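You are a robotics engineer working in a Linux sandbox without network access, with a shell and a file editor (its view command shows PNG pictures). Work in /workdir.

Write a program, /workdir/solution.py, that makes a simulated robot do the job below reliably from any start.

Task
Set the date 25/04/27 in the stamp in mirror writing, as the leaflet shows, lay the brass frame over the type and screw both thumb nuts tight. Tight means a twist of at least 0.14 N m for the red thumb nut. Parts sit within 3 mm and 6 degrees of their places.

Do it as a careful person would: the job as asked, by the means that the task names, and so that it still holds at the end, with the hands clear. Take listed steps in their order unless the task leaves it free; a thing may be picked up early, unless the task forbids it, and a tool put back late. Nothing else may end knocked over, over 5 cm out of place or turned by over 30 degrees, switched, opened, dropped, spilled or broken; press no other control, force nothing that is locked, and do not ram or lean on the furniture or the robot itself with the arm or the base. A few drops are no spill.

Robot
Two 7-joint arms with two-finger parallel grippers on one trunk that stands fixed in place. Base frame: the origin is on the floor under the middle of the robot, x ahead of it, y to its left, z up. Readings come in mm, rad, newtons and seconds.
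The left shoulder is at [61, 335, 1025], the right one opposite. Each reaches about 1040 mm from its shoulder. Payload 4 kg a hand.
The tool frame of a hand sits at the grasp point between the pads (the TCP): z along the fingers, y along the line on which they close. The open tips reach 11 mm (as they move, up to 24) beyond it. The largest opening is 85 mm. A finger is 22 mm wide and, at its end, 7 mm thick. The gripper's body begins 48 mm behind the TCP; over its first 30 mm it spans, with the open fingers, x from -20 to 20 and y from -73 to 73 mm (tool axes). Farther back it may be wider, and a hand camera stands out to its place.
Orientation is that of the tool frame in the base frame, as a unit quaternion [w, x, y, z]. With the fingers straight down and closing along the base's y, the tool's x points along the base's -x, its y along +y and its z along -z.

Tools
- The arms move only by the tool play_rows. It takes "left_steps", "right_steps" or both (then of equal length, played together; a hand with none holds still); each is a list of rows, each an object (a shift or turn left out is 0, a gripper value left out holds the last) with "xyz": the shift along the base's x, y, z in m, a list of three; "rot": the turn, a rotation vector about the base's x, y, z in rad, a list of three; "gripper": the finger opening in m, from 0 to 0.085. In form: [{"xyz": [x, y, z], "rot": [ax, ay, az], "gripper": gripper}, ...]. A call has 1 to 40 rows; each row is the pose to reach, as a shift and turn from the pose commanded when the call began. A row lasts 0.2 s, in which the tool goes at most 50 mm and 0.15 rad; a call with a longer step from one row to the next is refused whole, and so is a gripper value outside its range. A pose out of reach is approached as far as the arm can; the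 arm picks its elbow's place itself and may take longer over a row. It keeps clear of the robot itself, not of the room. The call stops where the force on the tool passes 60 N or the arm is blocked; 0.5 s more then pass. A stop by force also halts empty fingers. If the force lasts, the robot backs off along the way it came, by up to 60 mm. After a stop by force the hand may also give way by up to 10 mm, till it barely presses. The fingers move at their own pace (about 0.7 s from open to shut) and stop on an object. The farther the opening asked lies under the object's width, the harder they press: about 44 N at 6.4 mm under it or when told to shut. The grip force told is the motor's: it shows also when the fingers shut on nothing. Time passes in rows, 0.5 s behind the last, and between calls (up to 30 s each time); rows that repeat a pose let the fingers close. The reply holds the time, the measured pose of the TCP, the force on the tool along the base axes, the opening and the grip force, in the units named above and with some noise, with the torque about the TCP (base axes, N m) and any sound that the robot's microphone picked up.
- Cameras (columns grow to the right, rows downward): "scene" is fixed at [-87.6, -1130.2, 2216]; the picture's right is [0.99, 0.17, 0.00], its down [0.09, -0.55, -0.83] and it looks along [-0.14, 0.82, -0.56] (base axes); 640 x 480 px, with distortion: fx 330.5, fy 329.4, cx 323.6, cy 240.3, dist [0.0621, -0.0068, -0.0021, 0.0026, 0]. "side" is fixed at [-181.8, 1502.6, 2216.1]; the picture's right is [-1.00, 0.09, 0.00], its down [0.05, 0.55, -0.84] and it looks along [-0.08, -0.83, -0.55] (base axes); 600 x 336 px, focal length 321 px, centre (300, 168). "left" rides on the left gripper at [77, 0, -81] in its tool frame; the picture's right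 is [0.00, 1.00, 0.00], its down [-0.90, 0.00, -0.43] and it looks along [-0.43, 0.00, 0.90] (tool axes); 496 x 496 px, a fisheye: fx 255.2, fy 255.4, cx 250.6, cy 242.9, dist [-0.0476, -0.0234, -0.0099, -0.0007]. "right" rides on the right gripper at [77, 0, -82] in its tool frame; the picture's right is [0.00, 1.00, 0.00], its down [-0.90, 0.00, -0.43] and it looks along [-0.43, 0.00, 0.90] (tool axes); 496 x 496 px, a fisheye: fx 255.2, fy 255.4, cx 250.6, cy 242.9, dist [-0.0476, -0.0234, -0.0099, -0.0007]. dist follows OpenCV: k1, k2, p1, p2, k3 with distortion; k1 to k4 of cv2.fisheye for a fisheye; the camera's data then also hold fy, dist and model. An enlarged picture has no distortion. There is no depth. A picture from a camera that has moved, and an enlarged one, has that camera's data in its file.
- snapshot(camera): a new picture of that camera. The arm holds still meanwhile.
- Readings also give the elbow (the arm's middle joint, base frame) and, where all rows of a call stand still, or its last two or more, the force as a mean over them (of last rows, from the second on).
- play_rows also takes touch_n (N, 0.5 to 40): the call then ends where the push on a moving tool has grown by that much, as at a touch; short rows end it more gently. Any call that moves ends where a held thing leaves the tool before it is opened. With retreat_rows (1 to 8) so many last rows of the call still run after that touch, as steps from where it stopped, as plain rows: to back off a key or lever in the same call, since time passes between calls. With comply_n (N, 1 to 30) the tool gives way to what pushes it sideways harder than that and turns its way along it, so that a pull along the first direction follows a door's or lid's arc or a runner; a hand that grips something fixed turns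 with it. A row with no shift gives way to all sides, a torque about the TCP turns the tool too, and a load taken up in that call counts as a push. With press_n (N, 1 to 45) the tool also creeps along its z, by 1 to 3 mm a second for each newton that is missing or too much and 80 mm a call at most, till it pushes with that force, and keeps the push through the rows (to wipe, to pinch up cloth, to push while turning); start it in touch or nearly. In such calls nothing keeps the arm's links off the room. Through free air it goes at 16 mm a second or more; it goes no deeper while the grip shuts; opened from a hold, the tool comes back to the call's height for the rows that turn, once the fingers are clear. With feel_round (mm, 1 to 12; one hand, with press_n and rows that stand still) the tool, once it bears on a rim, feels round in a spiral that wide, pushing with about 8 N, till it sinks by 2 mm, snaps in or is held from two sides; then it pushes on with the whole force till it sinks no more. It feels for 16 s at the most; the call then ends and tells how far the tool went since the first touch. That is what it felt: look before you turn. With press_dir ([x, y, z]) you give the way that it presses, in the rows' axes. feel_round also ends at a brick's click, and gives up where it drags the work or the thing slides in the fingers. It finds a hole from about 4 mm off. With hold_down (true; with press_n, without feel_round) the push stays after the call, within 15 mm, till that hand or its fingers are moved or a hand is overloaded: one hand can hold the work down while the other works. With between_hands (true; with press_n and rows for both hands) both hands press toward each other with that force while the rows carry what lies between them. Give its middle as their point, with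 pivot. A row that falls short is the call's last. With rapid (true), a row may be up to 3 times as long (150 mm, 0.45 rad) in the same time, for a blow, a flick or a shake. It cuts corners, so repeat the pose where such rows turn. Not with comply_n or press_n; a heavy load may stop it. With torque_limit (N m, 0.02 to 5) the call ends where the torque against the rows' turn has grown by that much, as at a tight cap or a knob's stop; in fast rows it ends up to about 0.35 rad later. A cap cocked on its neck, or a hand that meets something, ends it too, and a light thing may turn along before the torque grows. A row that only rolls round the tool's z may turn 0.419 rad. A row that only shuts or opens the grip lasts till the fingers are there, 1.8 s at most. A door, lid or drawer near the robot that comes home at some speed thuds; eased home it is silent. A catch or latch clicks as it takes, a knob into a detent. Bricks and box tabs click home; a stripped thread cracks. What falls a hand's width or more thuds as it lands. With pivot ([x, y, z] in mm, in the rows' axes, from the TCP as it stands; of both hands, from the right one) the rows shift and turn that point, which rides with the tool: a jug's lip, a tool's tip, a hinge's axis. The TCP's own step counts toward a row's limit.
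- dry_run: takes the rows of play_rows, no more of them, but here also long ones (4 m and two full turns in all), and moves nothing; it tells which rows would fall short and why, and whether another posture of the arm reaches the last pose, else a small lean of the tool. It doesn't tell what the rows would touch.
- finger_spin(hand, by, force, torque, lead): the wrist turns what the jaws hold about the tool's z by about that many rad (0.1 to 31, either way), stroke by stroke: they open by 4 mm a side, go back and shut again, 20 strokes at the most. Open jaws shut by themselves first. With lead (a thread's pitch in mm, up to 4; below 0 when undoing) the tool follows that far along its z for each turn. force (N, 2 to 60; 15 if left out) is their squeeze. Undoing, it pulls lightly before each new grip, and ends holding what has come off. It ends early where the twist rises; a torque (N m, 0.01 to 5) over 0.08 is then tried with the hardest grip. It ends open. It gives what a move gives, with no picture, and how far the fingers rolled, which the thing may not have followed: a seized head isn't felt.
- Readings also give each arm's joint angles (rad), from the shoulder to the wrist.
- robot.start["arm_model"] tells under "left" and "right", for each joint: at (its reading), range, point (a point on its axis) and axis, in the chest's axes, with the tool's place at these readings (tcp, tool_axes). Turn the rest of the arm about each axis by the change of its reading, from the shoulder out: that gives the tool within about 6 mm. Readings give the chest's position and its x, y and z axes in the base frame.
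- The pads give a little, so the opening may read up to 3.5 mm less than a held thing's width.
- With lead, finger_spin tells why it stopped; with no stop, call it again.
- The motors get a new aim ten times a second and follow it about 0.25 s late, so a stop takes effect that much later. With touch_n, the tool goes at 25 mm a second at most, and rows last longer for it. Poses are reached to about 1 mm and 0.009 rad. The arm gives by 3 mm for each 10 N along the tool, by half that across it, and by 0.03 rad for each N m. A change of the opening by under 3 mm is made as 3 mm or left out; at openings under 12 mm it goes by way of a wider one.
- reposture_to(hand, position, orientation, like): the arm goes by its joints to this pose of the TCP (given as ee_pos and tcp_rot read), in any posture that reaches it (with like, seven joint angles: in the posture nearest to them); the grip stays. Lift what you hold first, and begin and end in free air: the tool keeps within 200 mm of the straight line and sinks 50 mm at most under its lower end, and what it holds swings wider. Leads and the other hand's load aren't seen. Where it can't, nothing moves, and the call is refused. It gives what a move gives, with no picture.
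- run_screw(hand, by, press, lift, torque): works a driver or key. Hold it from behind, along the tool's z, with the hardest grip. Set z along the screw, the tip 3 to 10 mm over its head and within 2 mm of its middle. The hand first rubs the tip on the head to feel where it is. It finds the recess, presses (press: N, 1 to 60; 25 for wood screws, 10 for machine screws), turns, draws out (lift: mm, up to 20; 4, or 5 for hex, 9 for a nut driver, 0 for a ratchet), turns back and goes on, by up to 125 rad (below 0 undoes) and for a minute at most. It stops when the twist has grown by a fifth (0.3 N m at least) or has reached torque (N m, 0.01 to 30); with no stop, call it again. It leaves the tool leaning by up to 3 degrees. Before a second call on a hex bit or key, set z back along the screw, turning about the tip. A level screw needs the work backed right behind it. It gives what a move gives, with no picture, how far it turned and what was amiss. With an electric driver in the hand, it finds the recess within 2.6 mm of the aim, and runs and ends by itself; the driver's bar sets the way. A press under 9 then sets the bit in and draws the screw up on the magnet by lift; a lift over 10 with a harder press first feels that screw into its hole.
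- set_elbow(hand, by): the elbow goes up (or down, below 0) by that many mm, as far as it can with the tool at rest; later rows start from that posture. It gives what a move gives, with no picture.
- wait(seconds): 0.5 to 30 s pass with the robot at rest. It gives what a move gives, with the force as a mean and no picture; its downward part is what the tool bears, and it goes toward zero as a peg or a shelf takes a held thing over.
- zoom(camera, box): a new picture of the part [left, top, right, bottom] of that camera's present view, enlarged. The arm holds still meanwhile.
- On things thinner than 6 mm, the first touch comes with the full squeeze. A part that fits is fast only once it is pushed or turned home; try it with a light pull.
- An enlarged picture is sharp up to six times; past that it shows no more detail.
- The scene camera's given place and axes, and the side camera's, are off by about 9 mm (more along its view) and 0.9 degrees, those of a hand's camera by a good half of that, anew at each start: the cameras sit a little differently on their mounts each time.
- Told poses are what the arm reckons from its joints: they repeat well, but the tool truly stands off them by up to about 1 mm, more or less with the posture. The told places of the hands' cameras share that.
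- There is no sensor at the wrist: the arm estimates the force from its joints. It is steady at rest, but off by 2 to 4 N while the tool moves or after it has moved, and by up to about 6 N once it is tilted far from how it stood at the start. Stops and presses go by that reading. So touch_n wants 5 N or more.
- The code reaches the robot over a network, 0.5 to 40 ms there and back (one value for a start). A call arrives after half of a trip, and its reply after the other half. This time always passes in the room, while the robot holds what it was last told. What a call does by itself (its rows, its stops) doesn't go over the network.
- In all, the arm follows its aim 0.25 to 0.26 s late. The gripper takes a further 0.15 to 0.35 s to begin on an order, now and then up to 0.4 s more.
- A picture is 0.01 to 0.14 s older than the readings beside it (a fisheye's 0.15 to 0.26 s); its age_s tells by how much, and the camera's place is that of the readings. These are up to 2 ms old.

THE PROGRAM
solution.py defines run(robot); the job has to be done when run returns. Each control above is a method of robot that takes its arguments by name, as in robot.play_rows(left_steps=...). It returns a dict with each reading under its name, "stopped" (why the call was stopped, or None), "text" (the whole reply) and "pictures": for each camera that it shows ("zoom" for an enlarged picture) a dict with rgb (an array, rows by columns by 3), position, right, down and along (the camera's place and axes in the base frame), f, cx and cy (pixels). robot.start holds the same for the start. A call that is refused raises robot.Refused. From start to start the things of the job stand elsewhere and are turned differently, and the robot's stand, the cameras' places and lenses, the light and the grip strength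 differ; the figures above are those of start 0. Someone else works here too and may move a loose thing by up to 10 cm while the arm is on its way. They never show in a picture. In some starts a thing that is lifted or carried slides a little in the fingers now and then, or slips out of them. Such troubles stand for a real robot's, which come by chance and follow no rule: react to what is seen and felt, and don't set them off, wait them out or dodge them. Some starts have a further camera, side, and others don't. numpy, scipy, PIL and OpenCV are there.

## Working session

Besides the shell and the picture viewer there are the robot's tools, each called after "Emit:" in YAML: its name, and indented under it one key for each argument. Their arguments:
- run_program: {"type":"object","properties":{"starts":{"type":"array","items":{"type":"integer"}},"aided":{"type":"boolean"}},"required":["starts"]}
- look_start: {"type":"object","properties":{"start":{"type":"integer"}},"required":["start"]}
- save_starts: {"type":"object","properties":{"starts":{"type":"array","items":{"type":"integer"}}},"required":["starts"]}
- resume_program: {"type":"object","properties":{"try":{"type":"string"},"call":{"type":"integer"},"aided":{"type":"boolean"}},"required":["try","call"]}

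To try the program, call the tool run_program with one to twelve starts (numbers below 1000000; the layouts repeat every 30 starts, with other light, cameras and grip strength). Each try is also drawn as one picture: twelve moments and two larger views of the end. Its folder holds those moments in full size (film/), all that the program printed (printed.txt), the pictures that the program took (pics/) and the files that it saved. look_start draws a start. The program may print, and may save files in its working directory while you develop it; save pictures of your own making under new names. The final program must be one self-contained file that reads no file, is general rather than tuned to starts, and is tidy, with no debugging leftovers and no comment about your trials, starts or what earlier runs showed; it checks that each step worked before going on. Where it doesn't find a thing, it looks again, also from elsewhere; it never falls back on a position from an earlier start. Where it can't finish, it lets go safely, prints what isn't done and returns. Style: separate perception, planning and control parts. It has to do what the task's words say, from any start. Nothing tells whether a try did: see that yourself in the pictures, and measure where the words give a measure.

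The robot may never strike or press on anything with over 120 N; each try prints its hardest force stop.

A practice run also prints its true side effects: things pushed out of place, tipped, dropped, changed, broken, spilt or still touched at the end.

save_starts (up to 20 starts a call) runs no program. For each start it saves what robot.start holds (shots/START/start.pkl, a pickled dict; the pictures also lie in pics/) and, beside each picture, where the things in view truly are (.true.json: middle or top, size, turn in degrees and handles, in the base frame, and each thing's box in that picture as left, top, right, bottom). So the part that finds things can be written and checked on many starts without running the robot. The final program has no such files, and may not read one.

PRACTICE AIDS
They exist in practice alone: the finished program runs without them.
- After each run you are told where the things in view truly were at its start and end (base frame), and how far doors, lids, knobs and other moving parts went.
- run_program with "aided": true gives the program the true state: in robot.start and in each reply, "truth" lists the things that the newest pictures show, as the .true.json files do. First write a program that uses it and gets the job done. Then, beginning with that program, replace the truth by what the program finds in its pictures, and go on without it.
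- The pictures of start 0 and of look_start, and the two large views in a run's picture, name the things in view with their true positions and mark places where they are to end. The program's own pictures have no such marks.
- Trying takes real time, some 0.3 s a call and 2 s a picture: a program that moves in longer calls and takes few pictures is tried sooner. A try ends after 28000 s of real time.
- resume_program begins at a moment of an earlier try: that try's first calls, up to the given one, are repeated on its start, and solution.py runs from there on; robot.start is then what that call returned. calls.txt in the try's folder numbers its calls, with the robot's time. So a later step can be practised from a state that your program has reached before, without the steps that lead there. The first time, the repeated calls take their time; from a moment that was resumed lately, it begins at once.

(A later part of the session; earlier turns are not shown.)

```bash
cd /workdir; cat > tab.py <<'E'
import json,glob,pickle
for s in range(30):
    th={}
    for f in glob.glob(f'shots/{s}/pics/*.true.json'):
        for t in json.load(open(f))['things']:
            th[(t['name'],tuple(t['centre']))]=t
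    d=pickle.load(open(f'shots/{s}/start.pkl','rb'))
    print('--',s,d['left_ee_pos'],d['right_ee_pos'],d['chest position'],list(d['pictures']))
    ty=[t for t in th.values() if 'type' in t['name']]
    print('  types',len(ty),set((tuple(t['size']),t['yaw']) for t in ty), ' '.join(f"{t['name'][:-5]}({t['centre'][0]:.0f},{t['centre'][1]:.0f})" for t in sorted(ty,key=lambda t:t['centre'][1])))
    print('  ',' | '.join(f"{t['name']} {t['centre']} {t.get('size')} {t.get('yaw')}" for t in sorted(th.values(),key=lambda t:t['name']) if 'type' not in t['name']))
E
python3 tab.py
```

```text
-- 0 [431.6, 428.7, 1077.7] [375.1, -26.4, 1076.0] [-0.0, -0.1, 1025.0] ['scene', 'right', 'left', 'side']
  types 10 {((14.0, 23.0, 32.0), -93.0)} four(676,199) slash(622,240) two(680,275) slash(624,278) two(682,313) eight(626,316) one(684,351) seven(628,354) zero(686,389) five(630,392)
   brass clamp frame [613.0, 49.0, 732.0] [208.0, 36.0, 5.0] -99.0 | date stamp holder [760.0, 163.0, 745.0] [208.0, 44.0, 51.0] 92.0 | drinking water tap [270.0, 465.0, 807.0] None None | frame rest [613.0, 49.0, 725.0] [128.0, 50.0, 10.0] -99.0 | red thumb nut [767.0, 330.0, 726.0] [21.0, 21.0, 12.0] -19.0 | red thumb nut [819.0, 0.0, 726.0] [21.0, 21.0, 12.0] 159.0
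-- 1 [489.7, 571.2, 988.6] [375.7, -15.7, 1080.0] [-0.0, 0.1, 1025.0] ['scene', 'right', 'left', 'side']
  types 11 {((236.0, 108.0, 12.0), -89.0), ((14.0, 23.0, 32.0), -89.0)} four(671,259) slash(614,296) slash(614,334) two(670,335) type(641,353) eight(613,372) two(669,373) seven(612,410) one(668,411) five(612,448) zero(668,449)
   brass clamp frame [643.0, 62.0, 732.0] [208.0, 36.0, 5.0] -103.0 | date stamp holder [790.0, 337.0, 745.0] [208.0, 44.0, 51.0] -110.0 | drinking water tap [270.0, 515.0, 807.0] None None | red thumb nut [797.0, 83.0, 726.0] [21.0, 21.0, 12.0] 154.0 | red thumb nut [574.0, 60.0, 726.0] [21.0, 21.0, 12.0] -157.0
-- 2 [514.6, 411.0, 1036.8] [456.9, -47.2, 995.8] [-0.0, -0.1, 1024.8] ['scene', 'right', 'left', 'side']
  types 10 {((14.0, 23.0, 32.0), -91.0)} four(685,187) slash(630,226) two(686,263) slash(630,264) two(687,301) eight(631,302) one(688,339) seven(632,340) zero(688,377) five(632,378)
   brass clamp frame [685.0, -33.0, 732.0] [208.0, 36.0, 5.0] -89.0 | date stamp holder [783.0, 199.0, 745.0] [208.0, 44.0, 51.0] -73.0 | drinking water tap [270.0, 465.0, 807.0] None None | frame rest [685.0, -33.0, 725.0] [128.0, 50.0, 10.0] -89.0 | red thumb nut [799.0, 11.0, 726.0] [21.0, 21.0, 12.0] 54.0 | red thumb nut [591.0, 43.0, 726.0] [21.0, 21.0, 12.0] 111.0
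-- 3 [392.4, 573.4, 998.6] [375.4, 27.3, 1062.2] [-0.1, -0.1, 1024.9] ['scene', 'right', 'left', 'side']
  types 12 {((14.0, 23.0, 32.0), -35.0), ((236.0, 108.0, 12.0), -35.0)} slash(321,504) slash(290,526) four(385,528) eight(259,548) three(353,550) type(291,560) seven(228,570) two(322,572) five(197,592) two(291,594) one(260,616) zero(229,637)
   brass clamp frame [528.0, 381.0, 732.0] [208.0, 36.0, 5.0] -52.0 | date stamp holder [506.0, 515.0, 745.0] [208.0, 44.0, 51.0] 132.0 | red thumb nut [596.0, 403.0, 726.0] [21.0, 21.0, 12.0] 86.0 | red thumb nut [420.0, 625.0, 726.0] [21.0, 21.0, 12.0] -178.0
-- 4 [426.0, 585.5, 1080.6] [373.7, 37.1, 1040.5] [-0.1, -0.0, 1024.6] ['scene', 'right', 'left', 'side']
  types 11 {((14.0, 23.0, 32.0), -45.0)} slash(414,584) four(480,596) slash(387,611) three(454,623) eight(361,638) two(427,650) seven(334,665) two(400,677) five(307,692) one(374,704) zero(347,731)
   brass clamp frame [391.0, 422.0, 732.0] [208.0, 36.0, 5.0] -55.0 | date stamp holder [634.0, 408.0, 745.0] [208.0, 44.0, 51.0] -37.0 | date stamp leaflet [565.0, 749.0, 853.0] [420.0, 193.0, 265.0] -45.0 | red thumb nut [515.0, 306.0, 726.0] [21.0, 21.0, 12.0] 70.0 | red thumb nut [536.0, 508.0, 726.0] [21.0, 21.0, 12.0] -148.0
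-- 5 [568.1, 475.3, 988.8] [455.8, -55.2, 1015.9] [-0.1, 0.1, 1024.8] ['scene', 'right', 'left', 'side']
  types 11 {((236.0, 108.0, 12.0), -94.0), ((14.0, 23.0, 32.0), -94.0)} four(616,185) slash(563,227) two(622,261) slash(566,265) type(595,282) two(625,299) eight(569,303) one(627,337) seven(572,341) zero(630,375) five(574,379)
   brass clamp frame [554.0, 25.0, 732.0] [208.0, 36.0, 5.0] -90.0 | date stamp holder [761.0, 277.0, 745.0] [208.0, 44.0, 51.0] 76.0 | frame rest [554.0, 25.0, 725.0] [128.0, 50.0, 10.0] -90.0 | red thumb nut [693.0, -45.0, 726.0] [21.0, 21.0, 12.0] 66.0 | red thumb nut [684.0, 118.0, 726.0] [21.0, 21.0, 12.0] -39.0
-- 6 [375.3, -25.0, 1056.9] [474.2, -609.8, 1075.2] [0.0, 0.0, 1024.9] ['scene', 'right', 'left', 'side']
  types 8 {((14.0, 23.0, 32.0), -135.0)} four(580,-378) two(634,-324) slash(567,-311) two(660,-297) slash(594,-284) zero(714,-243) seven(648,-230) five(674,-203)
   brass clamp frame [510.0, -516.0, 732.0] [208.0, 36.0, 5.0] -167.0 | date stamp holder [739.0, -390.0, 745.0] [208.0, 44.0, 51.0] 41.0 | date stamp leaflet [819.0, -565.0, 853.0] [420.0, 193.0, 265.0] -135.0 | drinking water tap [484.0, 103.0, 807.0] None None | frame rest [510.0, -516.0, 725.0] [128.0, 50.0, 10.0] -167.0 | mailer leaflet [510.0, -857.0, 853.0] [420.0, 193.0, 265.0] 45.0 | red thumb nut [392.0, -424.0, 726.0] [21.0, 21.0, 12.0] 113.0 | red thumb nut [467.0, -393.0, 726.0] [21.0, 21.0, 12.0] 87.0
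-- 7 [502.6, 374.6, 1064.2] [533.1, -108.0, 1009.2] [0.1, -0.2, 1024.7] ['scene', 'right', 'left', 'side']
  types 11 {((14.0, 23.0, 32.0), -92.0), ((236.0, 108.0, 12.0), -92.0)} four(656,183) slash(601,222) two(658,258) slash(602,260) type(631,278) two(660,296) eight(604,298) one(661,334) seven(605,336) zero(662,372) five(606,374)
   brass clamp frame [656.0, -60.0, 732.0] [208.0, 36.0, 5.0] -89.0 | date stamp holder [737.0, 178.0, 745.0] [208.0, 44.0, 51.0] 85.0 | frame rest [656.0, -60.0, 725.0] [128.0, 50.0, 10.0] -89.0 | red thumb nut [572.0, 15.0, 726.0] [21.0, 21.0, 12.0] -88.0 | red thumb nut [600.0, 65.0, 726.0] [21.0, 21.0, 12.0] 149.0
-- 8 [540.3, 351.3, 966.6] [450.7, -92.5, 1067.4] [0.1, -0.1, 1024.8] ['scene', 'right', 'left', 'side']
  types 12 {((14.0, 23.0, 32.0), -86.0), ((236.0, 108.0, 12.0), -86.0)} four(701,196) slash(643,231) three(699,234) slash(640,269) two(696,272) type(667,289) eight(638,307) two(694,310) seven(635,345) one(691,348) five(633,382) zero(689,386)
   brass clamp frame [610.0, 3.0, 732.0] [208.0, 36.0, 5.0] -91.0 | date stamp holder [778.0, 143.0, 745.0] [208.0, 44.0, 51.0] -84.0 | red thumb nut [782.0, 316.0, 726.0] [21.0, 21.0, 12.0] 41.0 | red thumb nut [712.0, 121.0, 726.0] [21.0, 21.0, 12.0] 11.0
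-- 9 [452.4, -82.6, 1080.8] [414.7, -561.5, 1080.4] [-0.1, -0.0, 1024.8] ['scene', 'right', 'left', 'side']
  types 9 {((14.0, 23.0, 32.0), -138.0)} four(545,-377) two(601,-326) slash(535,-310) two(629,-300) slash(563,-285) eight(591,-259) zero(685,-249) seven(619,-233) five(647,-208)
   brass clamp frame [398.0, -438.0, 732.0] [208.0, 36.0, 5.0] -120.0 | date stamp holder [643.0, -431.0, 745.0] [208.0, 44.0, 51.0] 26.0 | drinking water tap [449.0, 138.0, 807.0] None None | frame rest [398.0, -438.0, 725.0] [128.0, 50.0, 10.0] -120.0 | mailer leaflet [475.0, -821.0, 853.0] [420.0, 193.0, 265.0] 45.0 | red thumb nut [517.0, -520.0, 726.0] [21.0, 21.0, 12.0] -84.0 | red thumb nut [495.0, -478.0, 726.0] [21.0, 21.0, 12.0] -34.0
-- 10 [376.3, -7.9, 1058.6] [422.1, -540.7, 970.5] [-0.2, -0.1, 1024.8] ['scene', 'right', 'left', 'side']
  types 9 {((14.0, 23.0, 32.0), -138.0)} four(577,-362) three(605,-336) two(633,-311) slash(567,-295) two(661,-285) slash(595,-269) zero(718,-234) seven(652,-218) five(680,-193)
   brass clamp frame [438.0, -471.0, 732.0] [208.0, 36.0, 5.0] -122.0 | date stamp holder [607.0, -482.0, 745.0] [208.0, 44.0, 51.0] -125.0 | drinking water tap [484.0, 103.0, 807.0] None None | frame rest [438.0, -471.0, 725.0] [128.0, 50.0, 10.0] -122.0 | mailer leaflet [510.0, -857.0, 853.0] [420.0, 193.0, 265.0] 45.0 | red thumb nut [713.0, -381.0, 726.0] [21.0, 21.0, 12.0] 138.0 | red thumb nut [293.0, -602.0, 726.0] [21.0, 21.0, 12.0] 24.0
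-- 11 [435.2, 451.5, 1059.4] [371.6, 53.1, 1048.0] [-0.1, -0.0, 1024.8] ['scene', 'right', 'left', 'side']
  types 11 {((236.0, 108.0, 12.0), -44.0), ((14.0, 23.0, 32.0), -44.0)} slash(280,508) four(347,521) slash(253,535) three(320,548) eight(226,561) type(259,568) two(293,575) seven(199,588) two(265,601) five(172,615) zero(211,655)
   brass clamp frame [479.0, 391.0, 732.0] [208.0, 36.0, 5.0] -42.0 | date stamp holder [416.0, 593.0, 745.0] [208.0, 44.0, 51.0] -46.0 | frame rest [479.0, 391.0, 725.0] [128.0, 50.0, 10.0] -42.0 | red thumb nut [525.0, 590.0, 726.0] [21.0, 21.0, 12.0] 131.0 | red thumb nut [556.0, 448.0, 726.0] [21.0, 21.0, 12.0] 80.0
-- 12 [376.3, -9.3, 980.3] [511.9, -551.3, 977.7] [-0.1, -0.1, 1024.7] ['scene', 'right', 'left', 'side']
  types 9 {((14.0, 23.0, 32.0), -132.0)} four(611,-408) three(636,-380) two(662,-352) slash(595,-343) two(687,-324) slash(620,-314) zero(739,-268) seven(672,-258) five(697,-230)
   brass clamp frame [416.0, -446.0, 732.0] [208.0, 36.0, 5.0] -135.0 | date stamp holder [502.0, -606.0, 745.0] [208.0, 44.0, 51.0] 27.0 | date stamp leaflet [819.0, -565.0, 853.0] [420.0, 193.0, 265.0] -135.0 | drinking water tap [484.0, 103.0, 807.0] None None | frame rest [416.0, -446.0, 725.0] [128.0, 50.0, 10.0] -135.0 | red thumb nut [422.0, -721.0, 726.0] [21.0, 21.0, 12.0] 15.0 | red thumb nut [692.0, -435.0, 726.0] [21.0, 21.0, 12.0] 90.0
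-- 13 [376.2, -9.8, 1044.6] [464.5, -613.5, 1070.7] [0.1, 0.0, 1024.7] ['scene', 'right', 'left', 'side']
  types 8 {((14.0, 23.0, 32.0), -124.0)} four(585,-378) slash(559,-315) two(627,-314) two(648,-283) slash(580,-283) seven(622,-220) zero(690,-219) five(643,-188)
   brass clamp frame [408.0, -425.0, 732.0] [208.0, 36.0, 5.0] -137.0 | date stamp holder [410.0, -598.0, 745.0] [208.0, 44.0, 51.0] -168.0 | date stamp leaflet [783.0, -520.0, 853.0] [420.0, 193.0, 265.0] -134.0 | drinking water tap [449.0, 138.0, 807.0] None None | frame rest [408.0, -425.0, 725.0] [128.0, 50.0, 10.0] -137.0 | mailer leaflet [475.0, -821.0, 853.0] [420.0, 193.0, 265.0] 45.0 | red thumb nut [302.0, -458.0, 726.0] [21.0, 21.0, 12.0] -24.0 | red thumb nut [566.0, -476.0, 726.0] [21.0, 21.0, 12.0] -32.0
-- 14 [470.9, 414.4, 1016.5] [375.6, -19.4, 1017.3] [0.1, 0.0, 1024.8] ['scene', 'right', 'left', 'side']
  types 12 {((14.0, 23.0, 32.0), -92.0), ((236.0, 108.0, 12.0), -92.0)} four(716,299) three(717,337) slash(661,339) two(718,375) slash(662,377) type(691,395) two(719,413) eight(663,415) one(720,451) seven(664,453) zero(721,489) five(666,491)
   brass clamp frame [678.0, 59.0, 732.0] [208.0, 36.0, 5.0] -98.0 | date stamp holder [863.0, 298.0, 745.0] [208.0, 44.0, 51.0] -93.0 | drinking water tap [320.0, 565.0, 807.0] None None | red thumb nut [784.0, 336.0, 726.0] [21.0, 21.0, 12.0] -168.0
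-- 15 [485.0, 245.7, 1013.5] [528.9, -123.1, 1019.8] [-0.0, 0.1, 1024.9] ['scene', 'right', 'left', 'side']
  types 11 {((14.0, 23.0, 32.0), -98.0), ((236.0, 108.0, 12.0), -98.0)} four(696,179) three(702,217) slash(646,224) two(707,254) slash(651,262) type(682,277) two(712,292) eight(656,299) seven(661,337) zero(722,367) five(667,375)
   brass clamp frame [567.0, -26.0, 732.0] [208.0, 36.0, 5.0] -80.0 | date stamp holder [715.0, -58.0, 745.0] [208.0, 44.0, 51.0] -129.0 | frame rest [567.0, -26.0, 725.0] [128.0, 50.0, 10.0] -80.0 | red thumb nut [579.0, 155.0, 726.0] [21.0, 21.0, 12.0] -19.0 | red thumb nut [781.0, 168.0, 726.0] [21.0, 21.0, 12.0] 160.0
-- 16 [374.1, -39.2, 1035.0] [484.6, -540.6, 1063.3] [-0.0, 0.1, 1024.9] ['scene', 'right', 'left', 'side']
  types 9 {((14.0, 23.0, 32.0), -143.0)} four(611,-393) three(642,-370) two(672,-348) two(703,-325) slash(608,-325) slash(639,-303) zero(764,-279) seven(700,-257) five(730,-234)
   brass clamp frame [477.0, -541.0, 732.0] [208.0, 36.0, 5.0] -110.0 | date stamp holder [643.0, -551.0, 745.0] [208.0, 44.0, 51.0] -148.0 | drinking water tap [520.0, 67.0, 807.0] None None | frame rest [477.0, -541.0, 725.0] [128.0, 50.0, 10.0] -110.0 | mango pouch [349.0, 348.0, 902.0] [105.0, 45.0, 165.0] -43.0 | red thumb nut [773.0, -355.0, 726.0] [21.0, 21.0, 12.0] -147.0 | red thumb nut [327.0, -573.0, 726.0] [21.0, 21.0, 12.0] 53.0
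-- 17 [419.5, 570.0, 1080.2] [373.3, 47.5, 1004.4] [-0.0, 0.2, 1024.8] ['scene', 'right', 'left', 'side']
  types 11 {((14.0, 23.0, 32.0), -51.0)} slash(301,482) four(369,488) slash(277,511) three(344,518) eight(253,541) two(320,547) seven(229,570) two(296,576) five(205,599) one(272,606) zero(248,635)
   brass clamp frame [469.0, 356.0, 732.0] [208.0, 36.0, 5.0] -45.0 | date stamp holder [591.0, 395.0, 745.0] [208.0, 44.0, 51.0] -15.0 | date stamp leaflet [556.0, 755.0, 853.0] [420.0, 193.0, 265.0] -45.0 | red thumb nut [456.0, 465.0, 726.0] [21.0, 21.0, 12.0] 152.0 | red thumb nut [465.0, 531.0, 726.0] [21.0, 21.0, 12.0] 143.0
-- 18 [434.2, 452.6, 1078.4] [374.1, 41.2, 1063.6] [-0.0, 0.1, 1024.6] ['scene', 'right', 'left', 'side']
  types 11 {((14.0, 23.0, 32.0), -52.0), ((236.0, 108.0, 12.0), -52.0)} slash(271,517) four(339,521) slash(248,547) three(316,551) eight(225,578) type(259,580) two(293,582) seven(202,608) two(269,612) five(179,638) zero(223,672)
   brass clamp frame [501.0, 352.0, 732.0] [208.0, 36.0, 5.0] -40.0 | date stamp holder [371.0, 684.0, 745.0] [208.0, 44.0, 51.0] -62.0 | frame rest [501.0, 352.0, 725.0] [128.0, 50.0, 10.0] -40.0 | red thumb nut [539.0, 554.0, 726.0] [21.0, 21.0, 12.0] -163.0 | red thumb nut [483.0, 547.0, 726.0] [21.0, 21.0, 12.0] -8.0
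-- 19 [376.4, -7.0, 1037.4] [443.8, -607.5, 1070.2] [-0.0, 0.0, 1024.8] ['scene', 'right', 'left', 'side']
  types 9 {((14.0, 23.0, 32.0), -132.0)} four(552,-366) two(603,-309) slash(536,-300) two(629,-281) slash(562,-272) eight(587,-244) zero(680,-225) seven(612,-215) five(638,-187)
   brass clamp frame [398.0, -444.0, 732.0] [208.0, 36.0, 5.0] -131.0 | date stamp holder [642.0, -398.0, 745.0] [208.0, 44.0, 51.0] 58.0 | drinking water tap [449.0, 138.0, 807.0] None None | frame rest [398.0, -444.0, 725.0] [128.0, 50.0, 10.0] -131.0 | mailer leaflet [475.0, -821.0, 853.0] [420.0, 193.0, 265.0] 45.0 | red thumb nut [321.0, -576.0, 726.0] [21.0, 21.0, 12.0] -49.0 | red thumb nut [473.0, -577.0, 726.0] [21.0, 21.0, 12.0] 8.0
-- 20 [533.1, -106.6, 987.9] [466.8, -590.0, 1014.1] [0.2, 0.0, 1024.8] ['scene', 'right', 'left', 'side']
  types 11 {((14.0, 23.0, 32.0), -130.0), ((236.0, 108.0, 12.0), -130.0)} four(557,-339) two(605,-280) slash(538,-274) two(629,-251) type(596,-248) slash(562,-245) one(654,-222) eight(586,-215) zero(678,-192) seven(611,-186) five(635,-157)
   brass clamp frame [399.0, -430.0, 732.0] [208.0, 36.0, 5.0] -128.0 | date stamp holder [660.0, -379.0, 745.0] [208.0, 44.0, 51.0] -143.0 | drinking water tap [449.0, 138.0, 807.0] None None | red thumb nut [368.0, -372.0, 726.0] [21.0, 21.0, 12.0] 26.0 | red thumb nut [565.0, -476.0, 726.0] [21.0, 21.0, 12.0] -8.0
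-- 21 [485.3, 497.4, 1005.4] [375.5, -0.1, 1068.5] [-0.1, -0.0, 1024.8] ['scene', 'right', 'left', 'side']
  types 11 {((236.0, 108.0, 12.0), -89.0), ((14.0, 23.0, 32.0), -89.0)} four(631,249) slash(575,287) two(630,325) slash(574,325) type(602,344) two(630,363) eight(574,363) seven(574,401) one(630,401) zero(629,439) five(573,439)
   brass clamp frame [560.0, 94.0, 732.0] [208.0, 36.0, 5.0] -86.0 | date stamp holder [758.0, 318.0, 745.0] [208.0, 44.0, 51.0] -107.0 | drinking water tap [220.0, 515.0, 807.0] None None | red thumb nut [698.0, -60.0, 726.0] [21.0, 21.0, 12.0] -172.0 | red thumb nut [757.0, 84.0, 726.0] [21.0, 21.0, 12.0] -165.0
-- 22 [375.4, -29.3, 1027.9] [411.0, -547.3, 1005.4] [0.0, -0.1, 1024.8] ['scene', 'right', 'left', 'side']
  types 9 {((14.0, 23.0, 32.0), -135.0)} four(619,-381) three(646,-354) two(673,-328) slash(606,-315) two(700,-301) slash(633,-288) zero(754,-247) seven(687,-234) five(714,-207)
   brass clamp frame [485.0, -498.0, 732.0] [208.0, 36.0, 5.0] -143.0 | date stamp holder [696.0, -488.0, 745.0] [208.0, 44.0, 51.0] -151.0 | drinking water tap [520.0, 67.0, 807.0] None None | frame rest [485.0, -498.0, 725.0] [128.0, 50.0, 10.0] -143.0 | mango pouch [349.0, 348.0, 902.0] [105.0, 45.0, 165.0] -43.0 | red thumb nut [514.0, -578.0, 726.0] [21.0, 21.0, 12.0] 87.0 | red thumb nut [586.0, -598.0, 726.0] [21.0, 21.0, 12.0] 3.0
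-- 23 [454.0, -73.0, 1080.1] [500.4, -561.6, 1045.0] [0.0, 0.0, 1024.8] ['scene', 'right', 'left', 'side']
  types 9 {((14.0, 23.0, 32.0), -139.0)} four(573,-374) three(602,-349) two(630,-324) slash(565,-306) two(659,-299) slash(594,-281) zero(716,-249) seven(651,-232) five(680,-207)
   brass clamp frame [398.0, -495.0, 732.0] [208.0, 36.0, 5.0] -129.0 | date stamp holder [708.0, -401.0, 745.0] [208.0, 44.0, 51.0] -153.0 | drinking water tap [484.0, 103.0, 807.0] None None | frame rest [398.0, -495.0, 725.0] [128.0, 50.0, 10.0] -129.0 | mailer leaflet [510.0, -857.0, 853.0] [420.0, 193.0, 265.0] 45.0 | red thumb nut [563.0, -589.0, 726.0] [21.0, 21.0, 12.0] 152.0 | red thumb nut [476.0, -371.0, 726.0] [21.0, 21.0, 12.0] -12.0
-- 24 [372.9, -51.5, 971.5] [446.8, -605.4, 1037.3] [-0.1, -0.0, 1024.6] ['scene', 'right', 'left', 'side']
  types 9 {((14.0, 23.0, 32.0), -136.0)} four(621,-436) three(649,-409) two(676,-383) slash(610,-369) two(703,-356) slash(637,-343) zero(758,-303) seven(691,-290) five(718,-263)
   brass clamp frame [455.0, -555.0, 732.0] [208.0, 36.0, 5.0] -123.0 | date stamp holder [631.0, -533.0, 745.0] [208.0, 44.0, 51.0] -141.0 | drinking water tap [520.0, 67.0, 807.0] None None | frame rest [455.0, -555.0, 725.0] [128.0, 50.0, 10.0] -123.0 | mailer leaflet [545.0, -892.0, 853.0] [420.0, 193.0, 265.0] 45.0 | red thumb nut [575.0, -316.0, 726.0] [21.0, 21.0, 12.0] 51.0 | red thumb nut [505.0, -672.0, 726.0] [21.0, 21.0, 12.0] -147.0
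-- 25 [478.5, 457.6, 1047.9] [376.3, -11.9, 1024.3] [0.1, 0.1, 1024.8] ['scene', 'right', 'left', 'side']
  types 11 {((14.0, 23.0, 32.0), -86.0), ((236.0, 108.0, 12.0), -86.0)} four(636,249) slash(577,283) slash(575,321) two(630,325) type(601,342) eight(572,358) two(627,363) seven(569,396) one(625,401) five(566,434) zero(622,438)
   brass clamp frame [601.0, 47.0, 732.0] [208.0, 36.0, 5.0] -108.0 | date stamp holder [746.0, 318.0, 745.0] [208.0, 44.0, 51.0] -62.0 | drinking water tap [220.0, 515.0, 807.0] None None | red thumb nut [734.0, 25.0, 726.0] [21.0, 21.0, 12.0] -10.0 | red thumb nut [723.0, 91.0, 726.0] [21.0, 21.0, 12.0] -156.0
-- 26 [471.2, 524.1, 1006.4] [376.0, 7.9, 1003.8] [0.2, 0.0, 1024.9] ['scene', 'right', 'left', 'side']
  types 11 {((14.0, 23.0, 32.0), -91.0), ((236.0, 108.0, 12.0), -91.0)} four(612,237) slash(557,276) two(614,313) slash(558,314) type(586,332) two(615,351) eight(559,352) one(615,389) seven(559,390) zero(616,427) five(560,428)
   brass clamp frame [611.0, 88.0, 732.0] [208.0, 36.0, 5.0] -85.0 | date stamp holder [720.0, 211.0, 745.0] [208.0, 44.0, 51.0] 95.0 | drinking water tap [220.0, 515.0, 807.0] None None | red thumb nut [687.0, -34.0, 726.0] [21.0, 21.0, 12.0] 80.0 | red thumb nut [754.0, -35.0, 726.0] [21.0, 21.0, 12.0] 27.0
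-- 27 [478.7, 355.5, 1010.9] [451.4, -87.9, 1035.1] [0.1, -0.0, 1025.0] ['scene', 'right', 'left', 'side']
  types 12 {((14.0, 23.0, 32.0), -85.0), ((236.0, 108.0, 12.0), -85.0)} four(686,290) slash(627,323) three(683,328) slash(623,361) two(679,366) type(649,382) eight(620,398) two(676,404) seven(616,436) one(672,441) five(613,474) zero(669,479)
   brass clamp frame [571.0, 88.0, 732.0] [208.0, 36.0, 5.0] -96.0 | date stamp holder [702.0, 29.0, 745.0] [208.0, 44.0, 51.0] -123.0 | red thumb nut [758.0, 267.0, 726.0] [21.0, 21.0, 12.0] -97.0 | red thumb nut [541.0, 408.0, 726.0] [21.0, 21.0, 12.0] -129.0
-- 28 [455.0, -67.7, 1079.7] [462.3, -608.7, 982.5] [0.0, -0.2, 1024.8] ['scene', 'right', 'left', 'side']
  types 8 {((14.0, 23.0, 32.0), -146.0)} four(546,-336) two(609,-294) two(640,-273) slash(546,-269) slash(578,-248) zero(703,-230) seven(641,-205) five(672,-184)
   brass clamp frame [390.0, -423.0, 732.0] [208.0, 36.0, 5.0] -118.0 | date stamp holder [509.0, -540.0, 745.0] [208.0, 44.0, 51.0] -153.0 | date stamp leaflet [789.0, -526.0, 853.0] [420.0, 193.0, 265.0] -136.0 | drinking water tap [449.0, 138.0, 807.0] None None | frame rest [390.0, -423.0, 725.0] [128.0, 50.0, 10.0] -118.0 | mailer leaflet [475.0, -821.0, 853.0] [420.0, 193.0, 265.0] 45.0 | red thumb nut [523.0, -410.0, 726.0] [21.0, 21.0, 12.0] 50.0 | red thumb nut [622.0, -414.0, 726.0] [21.0, 21.0, 12.0] -28.0
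-- 29 [373.4, -45.6, 996.9] [506.4, -557.4, 1035.6] [-0.1, -0.1, 1024.7] ['scene', 'right', 'left', 'side']
  types 8 {((14.0, 23.0, 32.0), -128.0)} four(557,-337) two(603,-277) slash(536,-272) two(627,-247) slash(559,-242) zero(673,-187) seven(606,-182) five(629,-152)
   brass clamp frame [391.0, -537.0, 732.0] [208.0, 36.0, 5.0] -125.0 | date stamp holder [600.0, -436.0, 745.0] [208.0, 44.0, 51.0] -136.0 | date stamp leaflet [784.0, -520.0, 853.0] [420.0, 193.0, 265.0] -133.0 | drinking water tap [449.0, 138.0, 807.0] None None | frame rest [391.0, -537.0, 725.0] [128.0, 50.0, 10.0] -125.0 | mailer leaflet [475.0, -821.0, 853.0] [420.0, 193.0, 265.0] 45.0 | red thumb nut [757.0, -302.0, 726.0] [21.0, 21.0, 12.0] -43.0 | red thumb nut [441.0, -597.0, 726.0] [21.0, 21.0, 12.0] -132.0
```

```bash
cd /workdir; python3 -c "
from PIL import Image
ims=[]
W=Image.new('RGB',(496*4,496*3))
for i,s in enumerate([0,3,6,14,9,4]):
    for j,c in enumerate(['right','left']):
        im=Image.open(f'shots/{s}/pics/000_{c}.png')
        k=i*2+j
        W.paste(im,((k%4)*496,(k//4)*496))
W.save('pics/m.png')
W=Image.new('RGB',(640*3,480*2))
for k,s in enumerate([0,3,6,14,9,4]):
    W.paste(Image.open(f'shots/{s}/pics/000_scene.png'),((k%3)*640,(k//3)*480))
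W.save('pics/m2.png')
"
```

```text
(no output)
```

View /workdir/pics/m.png

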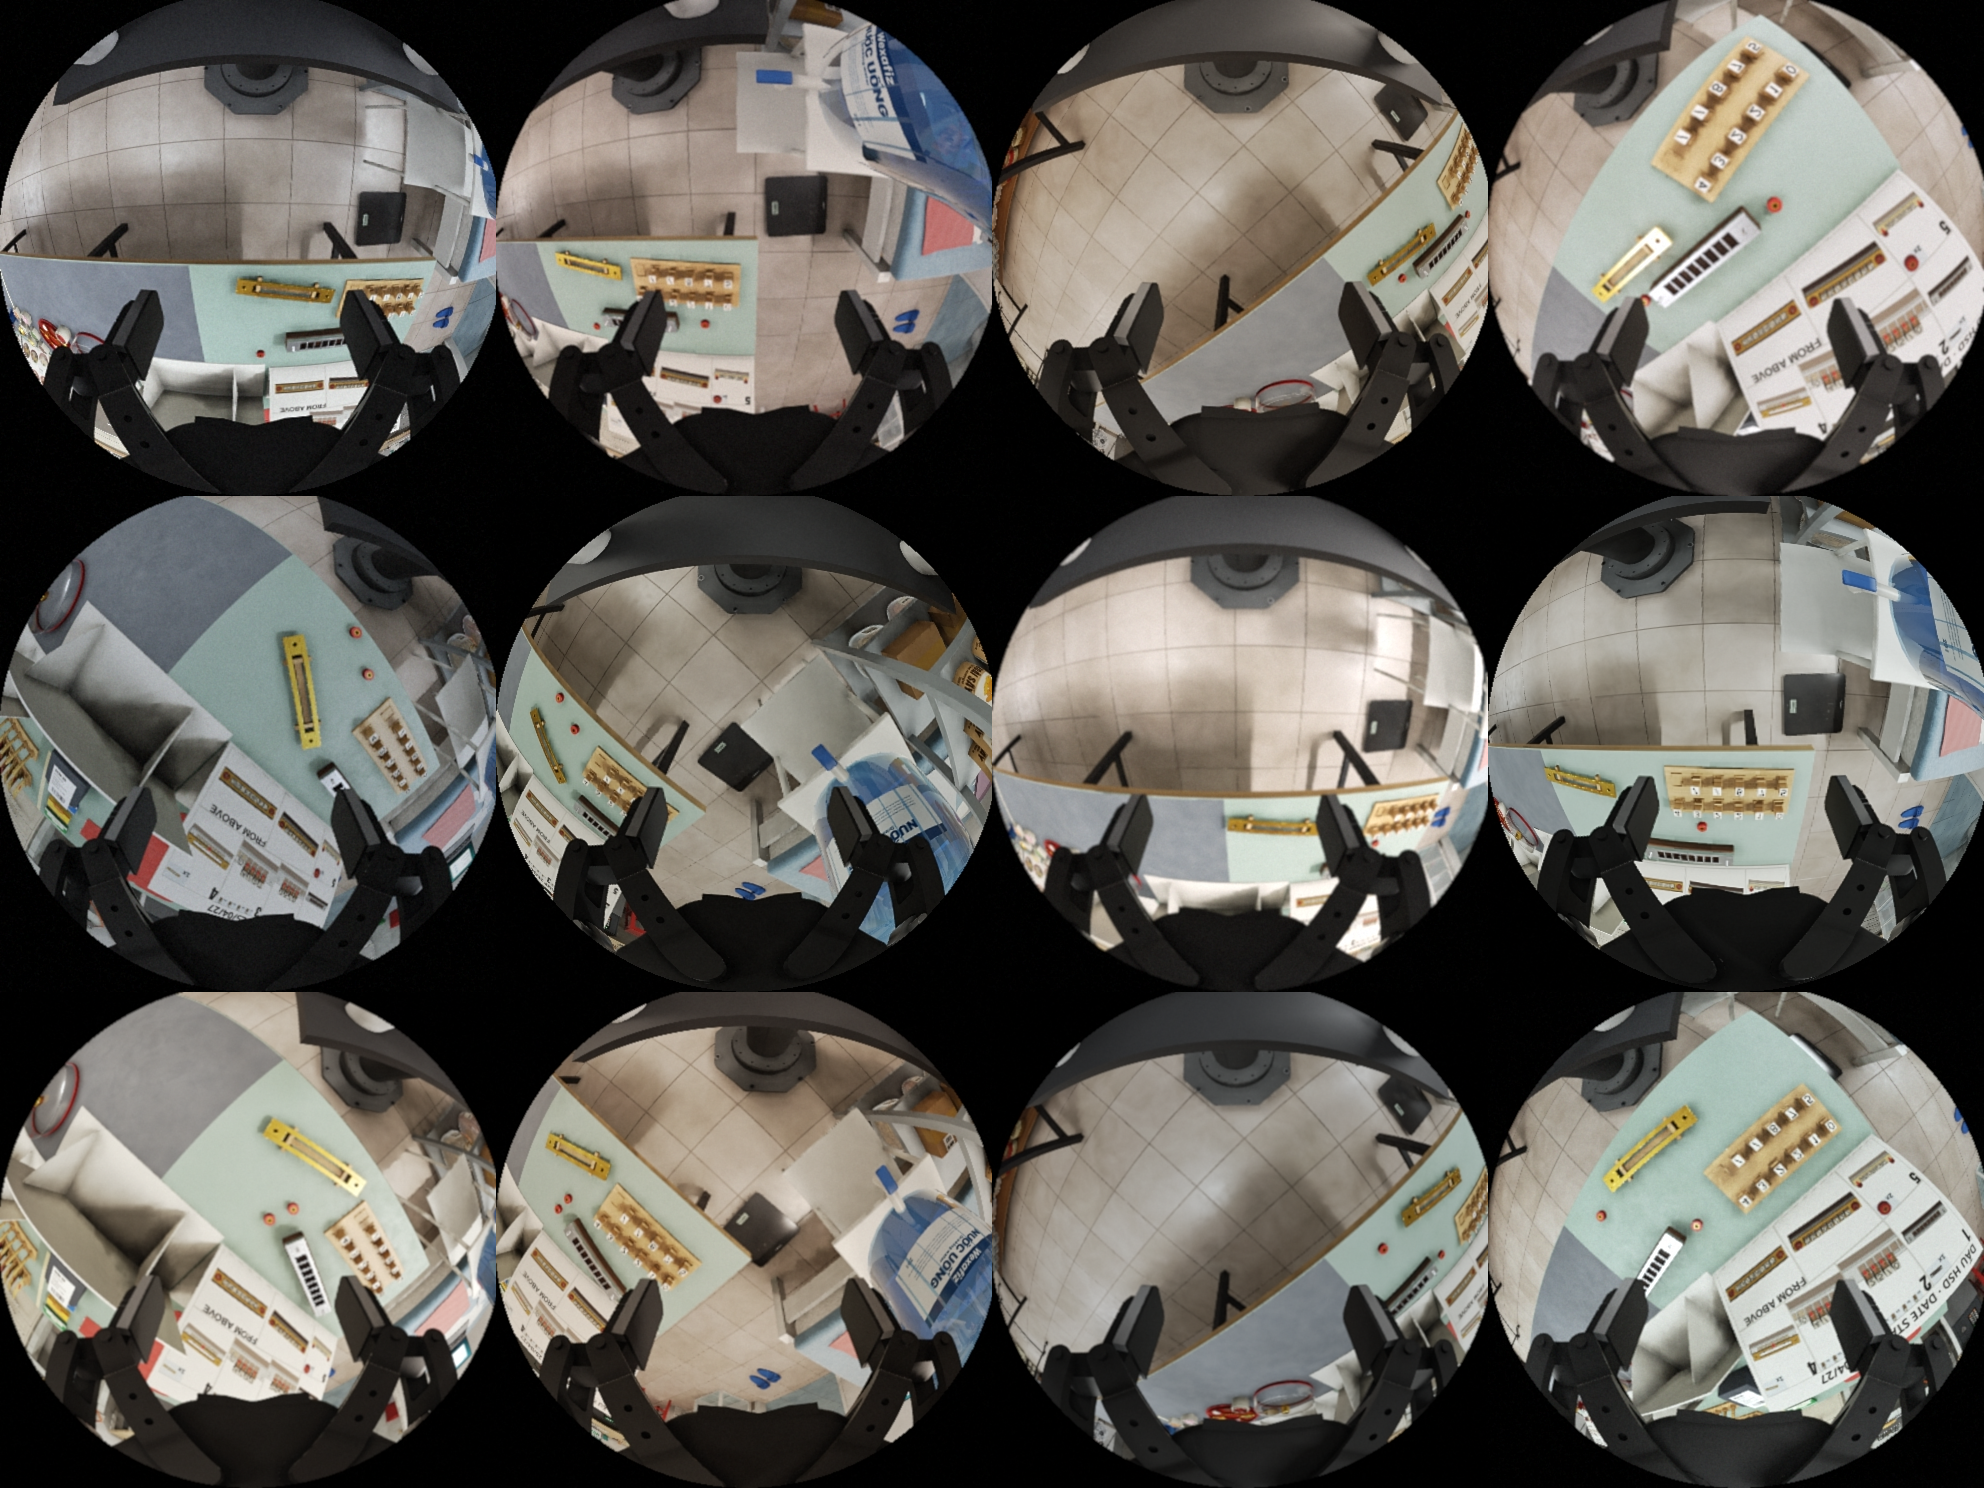

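View /workdir/pics/m2.png

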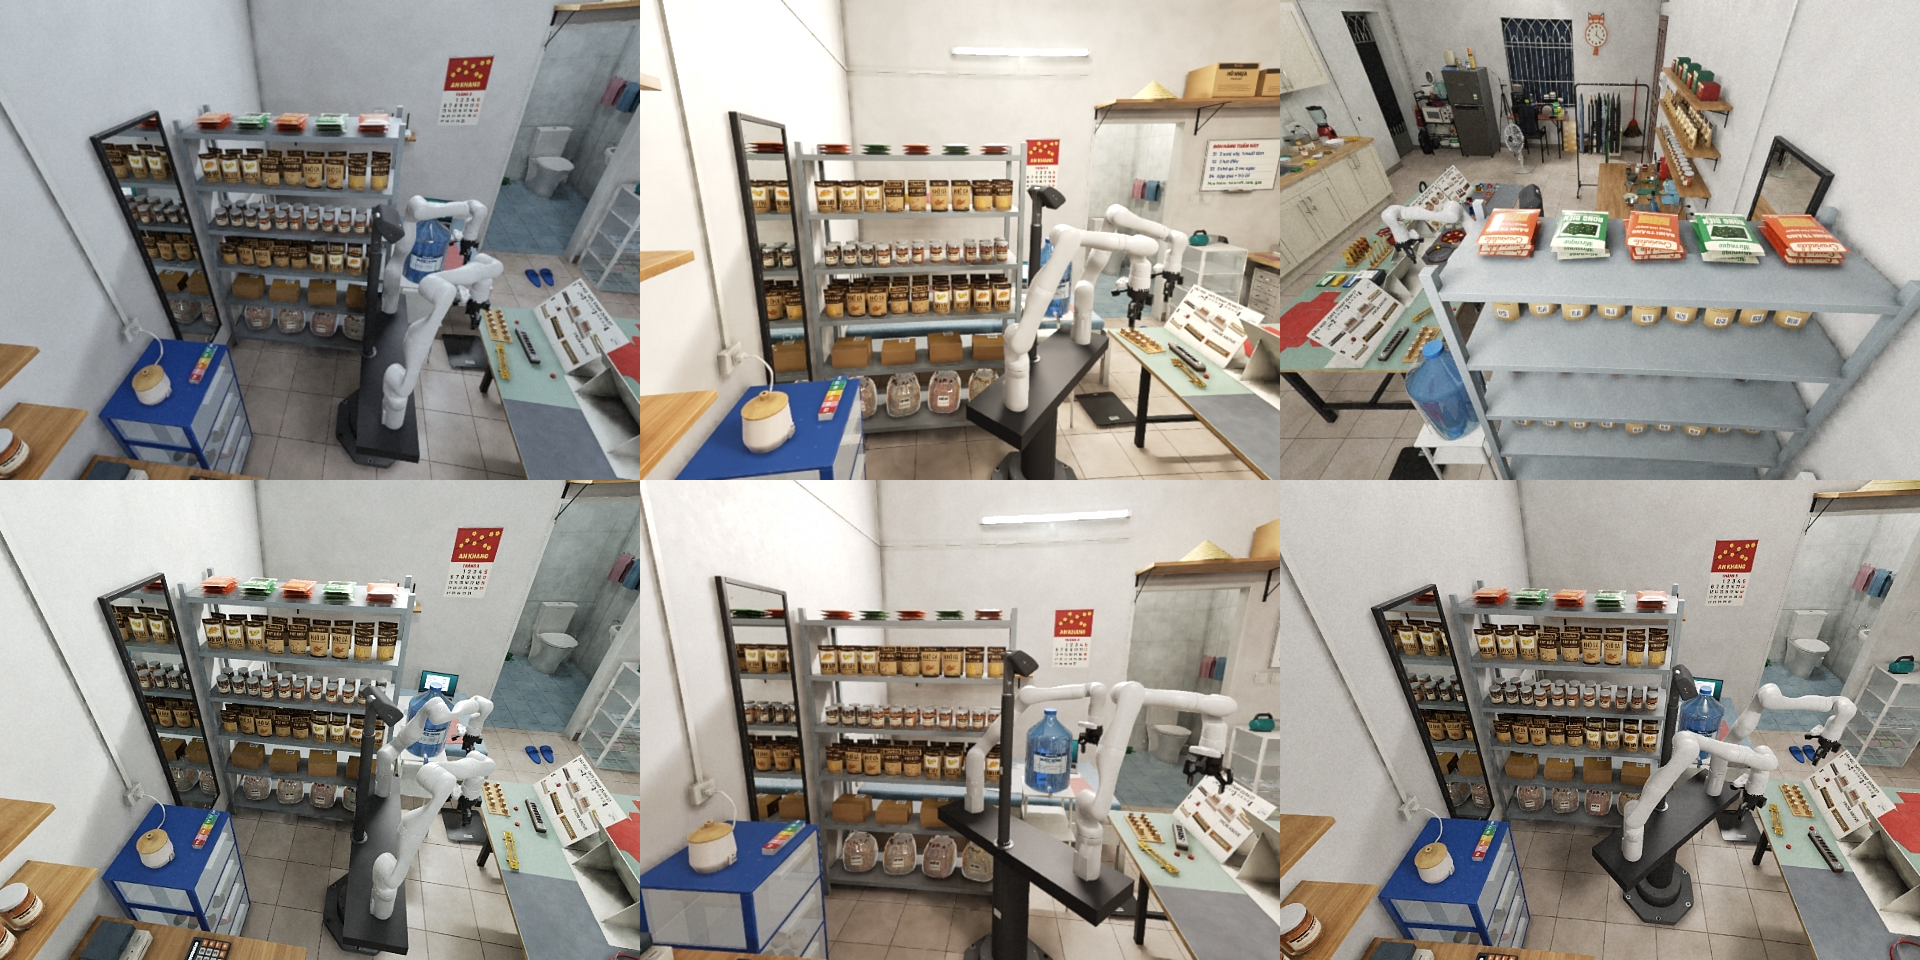

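```bash
cd /workdir; cat > solution.py <<'E'
import numpy as np, pickle, json
from scipy.spatial.transform import Rotation as Rot
from PIL import Image
def R_of(q): return Rot.from_quat([q[1],q[2],q[3],q[0]])
def down(yaw=0,pitch=0):
    return Rot.from_euler('z',yaw,degrees=True)*Rot.from_euler('y',-pitch,degrees=True)*Rot.from_matrix(np.diag([-1,1,-1.]))
class Arm:
    def __init__(s,robot,h):
        s.r=robot;s.h=h;s.p=np.array(robot.start[h+'_ee_pos']);s.R=R_of(robot.start[h+'_tcp_rot'])
    def go(s,p,R,g=None,**k):
        d=np.array(p)-s.p; rv=(R*s.R.inv()).as_rotvec()
        n=int(max(1,np.ceil(np.linalg.norm(d)/40),np.ceil(np.linalg.norm(rv)/.13)))
        rows=[dict(xyz=list(d*(i+1)/n/1000),rot=list(rv*(i+1)/n)) for i in range(n)]
        if g is not None:
            for r in rows:r['gripper']=g
        o=s.r.play_rows(**{s.h+'_steps':rows},**k)
        s.p=np.array(p,float);s.R=R
        print(o['text']); print(list(o['pictures']))
        return o
def run(robot):
    a=Arm(robot,'left')
    print(robot.start['truth'])
    a.go([700,250,1080],down(0,45))
    o=robot.snapshot(camera='left')
    print(o['text'])
    o=robot.zoom(camera='left',box=[100,80,400,380])
    print(o['text'], {k:v for k,v in o['pictures']['zoom'].items() if k!='rgb'},o['pictures']['zoom']['rgb'].shape)
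    a.go([800,250,1020],down(0,65))
    robot.snapshot(camera='left')
    robot.zoom(camera='left',box=[60,100,250,290])
    robot.zoom(camera='left',box=[230,100,420,290])
    a.go([700,250,1080],down(0,0))
    a.go([760,163,860],down(0,0))
    robot.snapshot(camera='left')
    robot.zoom(camera='left',box=[150,150,350,350])
    a.go([660,300,860],down(0,0))
    robot.snapshot(camera='left')
    robot.zoom(camera='left',box=[150,150,350,350])
    a.go([613,49,860],down(0,0))
    robot.snapshot(camera='left')
    robot.zoom(camera='left',box=[150,150,350,350])
E
```

```text
(no output)
```

Emit:
run_program:
  starts: [0]
  aided: true

```text
start 0: the program ran to its end; ended at 15 s after 17 calls; force stops 0; side effects: none; picture: runs/003_start0/film.png
truly, at the start (base frame, mm): date stamp holder middle [760.0, 163.0, 745.0], turned 92.0 degrees; zero type middle [686.0, 389.0, 744.0], turned -93.0 degrees; two type middle [682.0, 313.0, 744.0], turned -93.0 degrees; two type middle [680.0, 275.0, 744.0], turned -93.0 degrees; four type middle [676.0, 199.0, 744.0], turned -93.0 degrees; five type middle [630.0, 392.0, 744.0], turned -93.0 degrees; seven type middle [628.0, 354.0, 744.0], turned -93.0 degrees; slash type middle [624.0, 278.0, 744.0], turned -93.0 degrees; slash type middle [622.0, 240.0, 744.0], turned -93.0 degrees; brass clamp frame middle [613.0, 49.0, 732.0], turned -99.0 degrees; red thumb nut middle [767.0, 330.0, 726.0], turned -19.0 degrees; red thumb nut middle [819.0, 0.0, 726.0], turned 159.0 degrees; drinking water tap middle [270.0, 465.0, 807.0], turned to 0.0 degrees (shut 0.0, open 25.0); eight type middle [626.0, 316.0, 744.0], turned -93.0 degrees; one type middle [684.0, 351.0, 744.0], turned -93.0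 degrees; frame rest middle [613.0, 49.0, 725.0], turned -99.0 degrees
truly, at the end (base frame, mm): date stamp holder middle [760.0, 163.0, 745.0], turned 92.0 degrees; zero type middle [686.0, 389.0, 744.0], turned -93.0 degrees; two type middle [682.0, 313.0, 744.0], turned -93.0 degrees; two type middle [680.0, 275.0, 744.0], turned -93.0 degrees; four type middle [676.0, 199.0, 744.0], turned -93.0 degrees; five type middle [630.0, 392.0, 744.0], turned -93.0 degrees; seven type middle [628.0, 354.0, 744.0], turned -93.0 degrees; slash type middle [624.0, 278.0, 744.0], turned -93.0 degrees; slash type middle [622.0, 240.0, 744.0], turned -93.0 degrees; brass clamp frame middle [613.0, 49.0, 732.0], turned -99.0 degrees; red thumb nut middle [767.0, 330.0, 726.0], turned -19.0 degrees; red thumb nut middle [819.0, 0.0, 726.0], turned 159.0 degrees; frame rest middle [613.0, 49.0, 725.0], turned -99.0 degrees; three type middle [678.0, 237.0, 744.0], turned -93.0 degrees; type rack middle [653.0, 295.0, 726.0], turned -93.0 degrees; eight type middle [626.0, 316.0, 744.0], turned -93.0 degrees
truly, parts that move: drinking water tap turns from 0 (shut) to 25 (open) degrees: 0 at the start, 0 to 0 on the way, 0 at the end
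-0.08]
left_gripper_width: 85.2
left_gripper_force: 0.0
left_joint angles: [0.496, 1.333, 1.604, 0.56, -1.475, 1.698, -3.061]
left_elbow: [427.0, 145.0, 1117.2]
left hand out of reach, approached as far as the arm can: row 7 (row 7: joint 7 at its end (1 is at the shoulder); short by 18.0 mm and 0.0 rad)
right_ee_pos: [375.1, -26.4, 1076.0]
right_tcp_rot: [0.0, 0.001, 1.0, 0.0]
right_wrist_force: [-0.2, -0.3, 0.2]
right_ft_torque: [-0.04, -0.01, 0.0]
right_gripper_width: 85.2
right_gripper_force: 0.1
right_joint angles: [0.768, 0.304, 0.005, 1.396, -0.002, 1.44, 2.379]
right_elbow: [154.0, -247.1, 1426.0]
left joints allow a turn about the tool's z of: [6.109, 0.0]
chest position: [-0.0, -0.1, 1025.0]
chest axes: [[1.0, 0.0, 0.0], [0.0, 1.0, 0.0], [0.0, 0.0, 1.0]]
[]
time_s: 11.9
left_ee_pos: [661.7, 306.3, 871.3]
left_tcp_rot: [0.047, 0.002, 0.999, 0.0]
left_wrist_force: [0.4, 1.5, 2.0]
left_ft_torque: [-0.31, 0.04, -0.05]
left_gripper_width: 85.2
left_gripper_force: 0.1
left_joint angles: [0.623, 1.295, 1.674, 1.306, -1.391, 1.669, -2.428]
left_elbow: [398.1, 103.1, 1133.1]
right_ee_pos: [375.1, -26.4, 1076.0]
right_tcp_rot: [0.0, 0.001, 1.0, 0.0]
right_wrist_force: [0.0, -0.3, 0.3]
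right_ft_torque: [-0.02, 0.01, 0.0]
right_gripper_width: 85.2
right_gripper_force: 0.1
right_joint angles: [0.766, 0.304, 0.005, 1.398, -0.002, 1.44, 2.379]
right_elbow: [153.9, -245.8, 1425.9]
left joints allow a turn about the tool's z of: [6.283, -0.524]
chest position: [-0.0, -0.1, 1025.0]
chest axes: [[1.0, 0.0, 0.0], [0.0, 1.0, 0.0], [0.0, 0.0, 1.0]]
[]
time_s: 15.0
left_ee_pos: [625.6, 108.2, 870.8]
left_tcp_rot: [0.045, 0.002, 0.999, 0.003]
left_wrist_force: [-0.8, 1.0, 2.9]
left_ft_torque: [-0.33, -0.13, -0.02]
left_gripper_width: 85.2
left_gripper_force: 0.1
left_joint angles: [0.824, 0.934, 0.925, 1.262, -0.737, 1.196, -3.047]
left_elbow: [298.1, 85.1, 1271.0]
left hand out of reach, approached as far as the arm can: row 6 (row 6: the arm would meet the other arm; short by 18.0 mm and 0.0 rad)
right_ee_pos: [375.0, -26.5, 1076.0]
right_tcp_rot: [0.0, 0.001, 1.0, 0.0]
right_wrist_force: [-0.1, -0.4, 0.3]
right_ft_torque: [-0.04, -0.04, 0.01]
right_gripper_width: 85.2
right_gripper_force: 0.0
right_joint angles: [0.766, 0.304, 0.005, 1.398, -0.002, 1.44, 2.379]
right_elbow: [153.9, -247.1, 1425.9]
left joints allow a turn about the tool's z of: [6.283, 0.0]
chest position: [-0.0, -0.1, 1025.0]
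chest axes: [[1.0, -0.0001, 0.0], [0.0001, 1.0, 0.0], [0.0, 0.0, 1.0]]
[]
```

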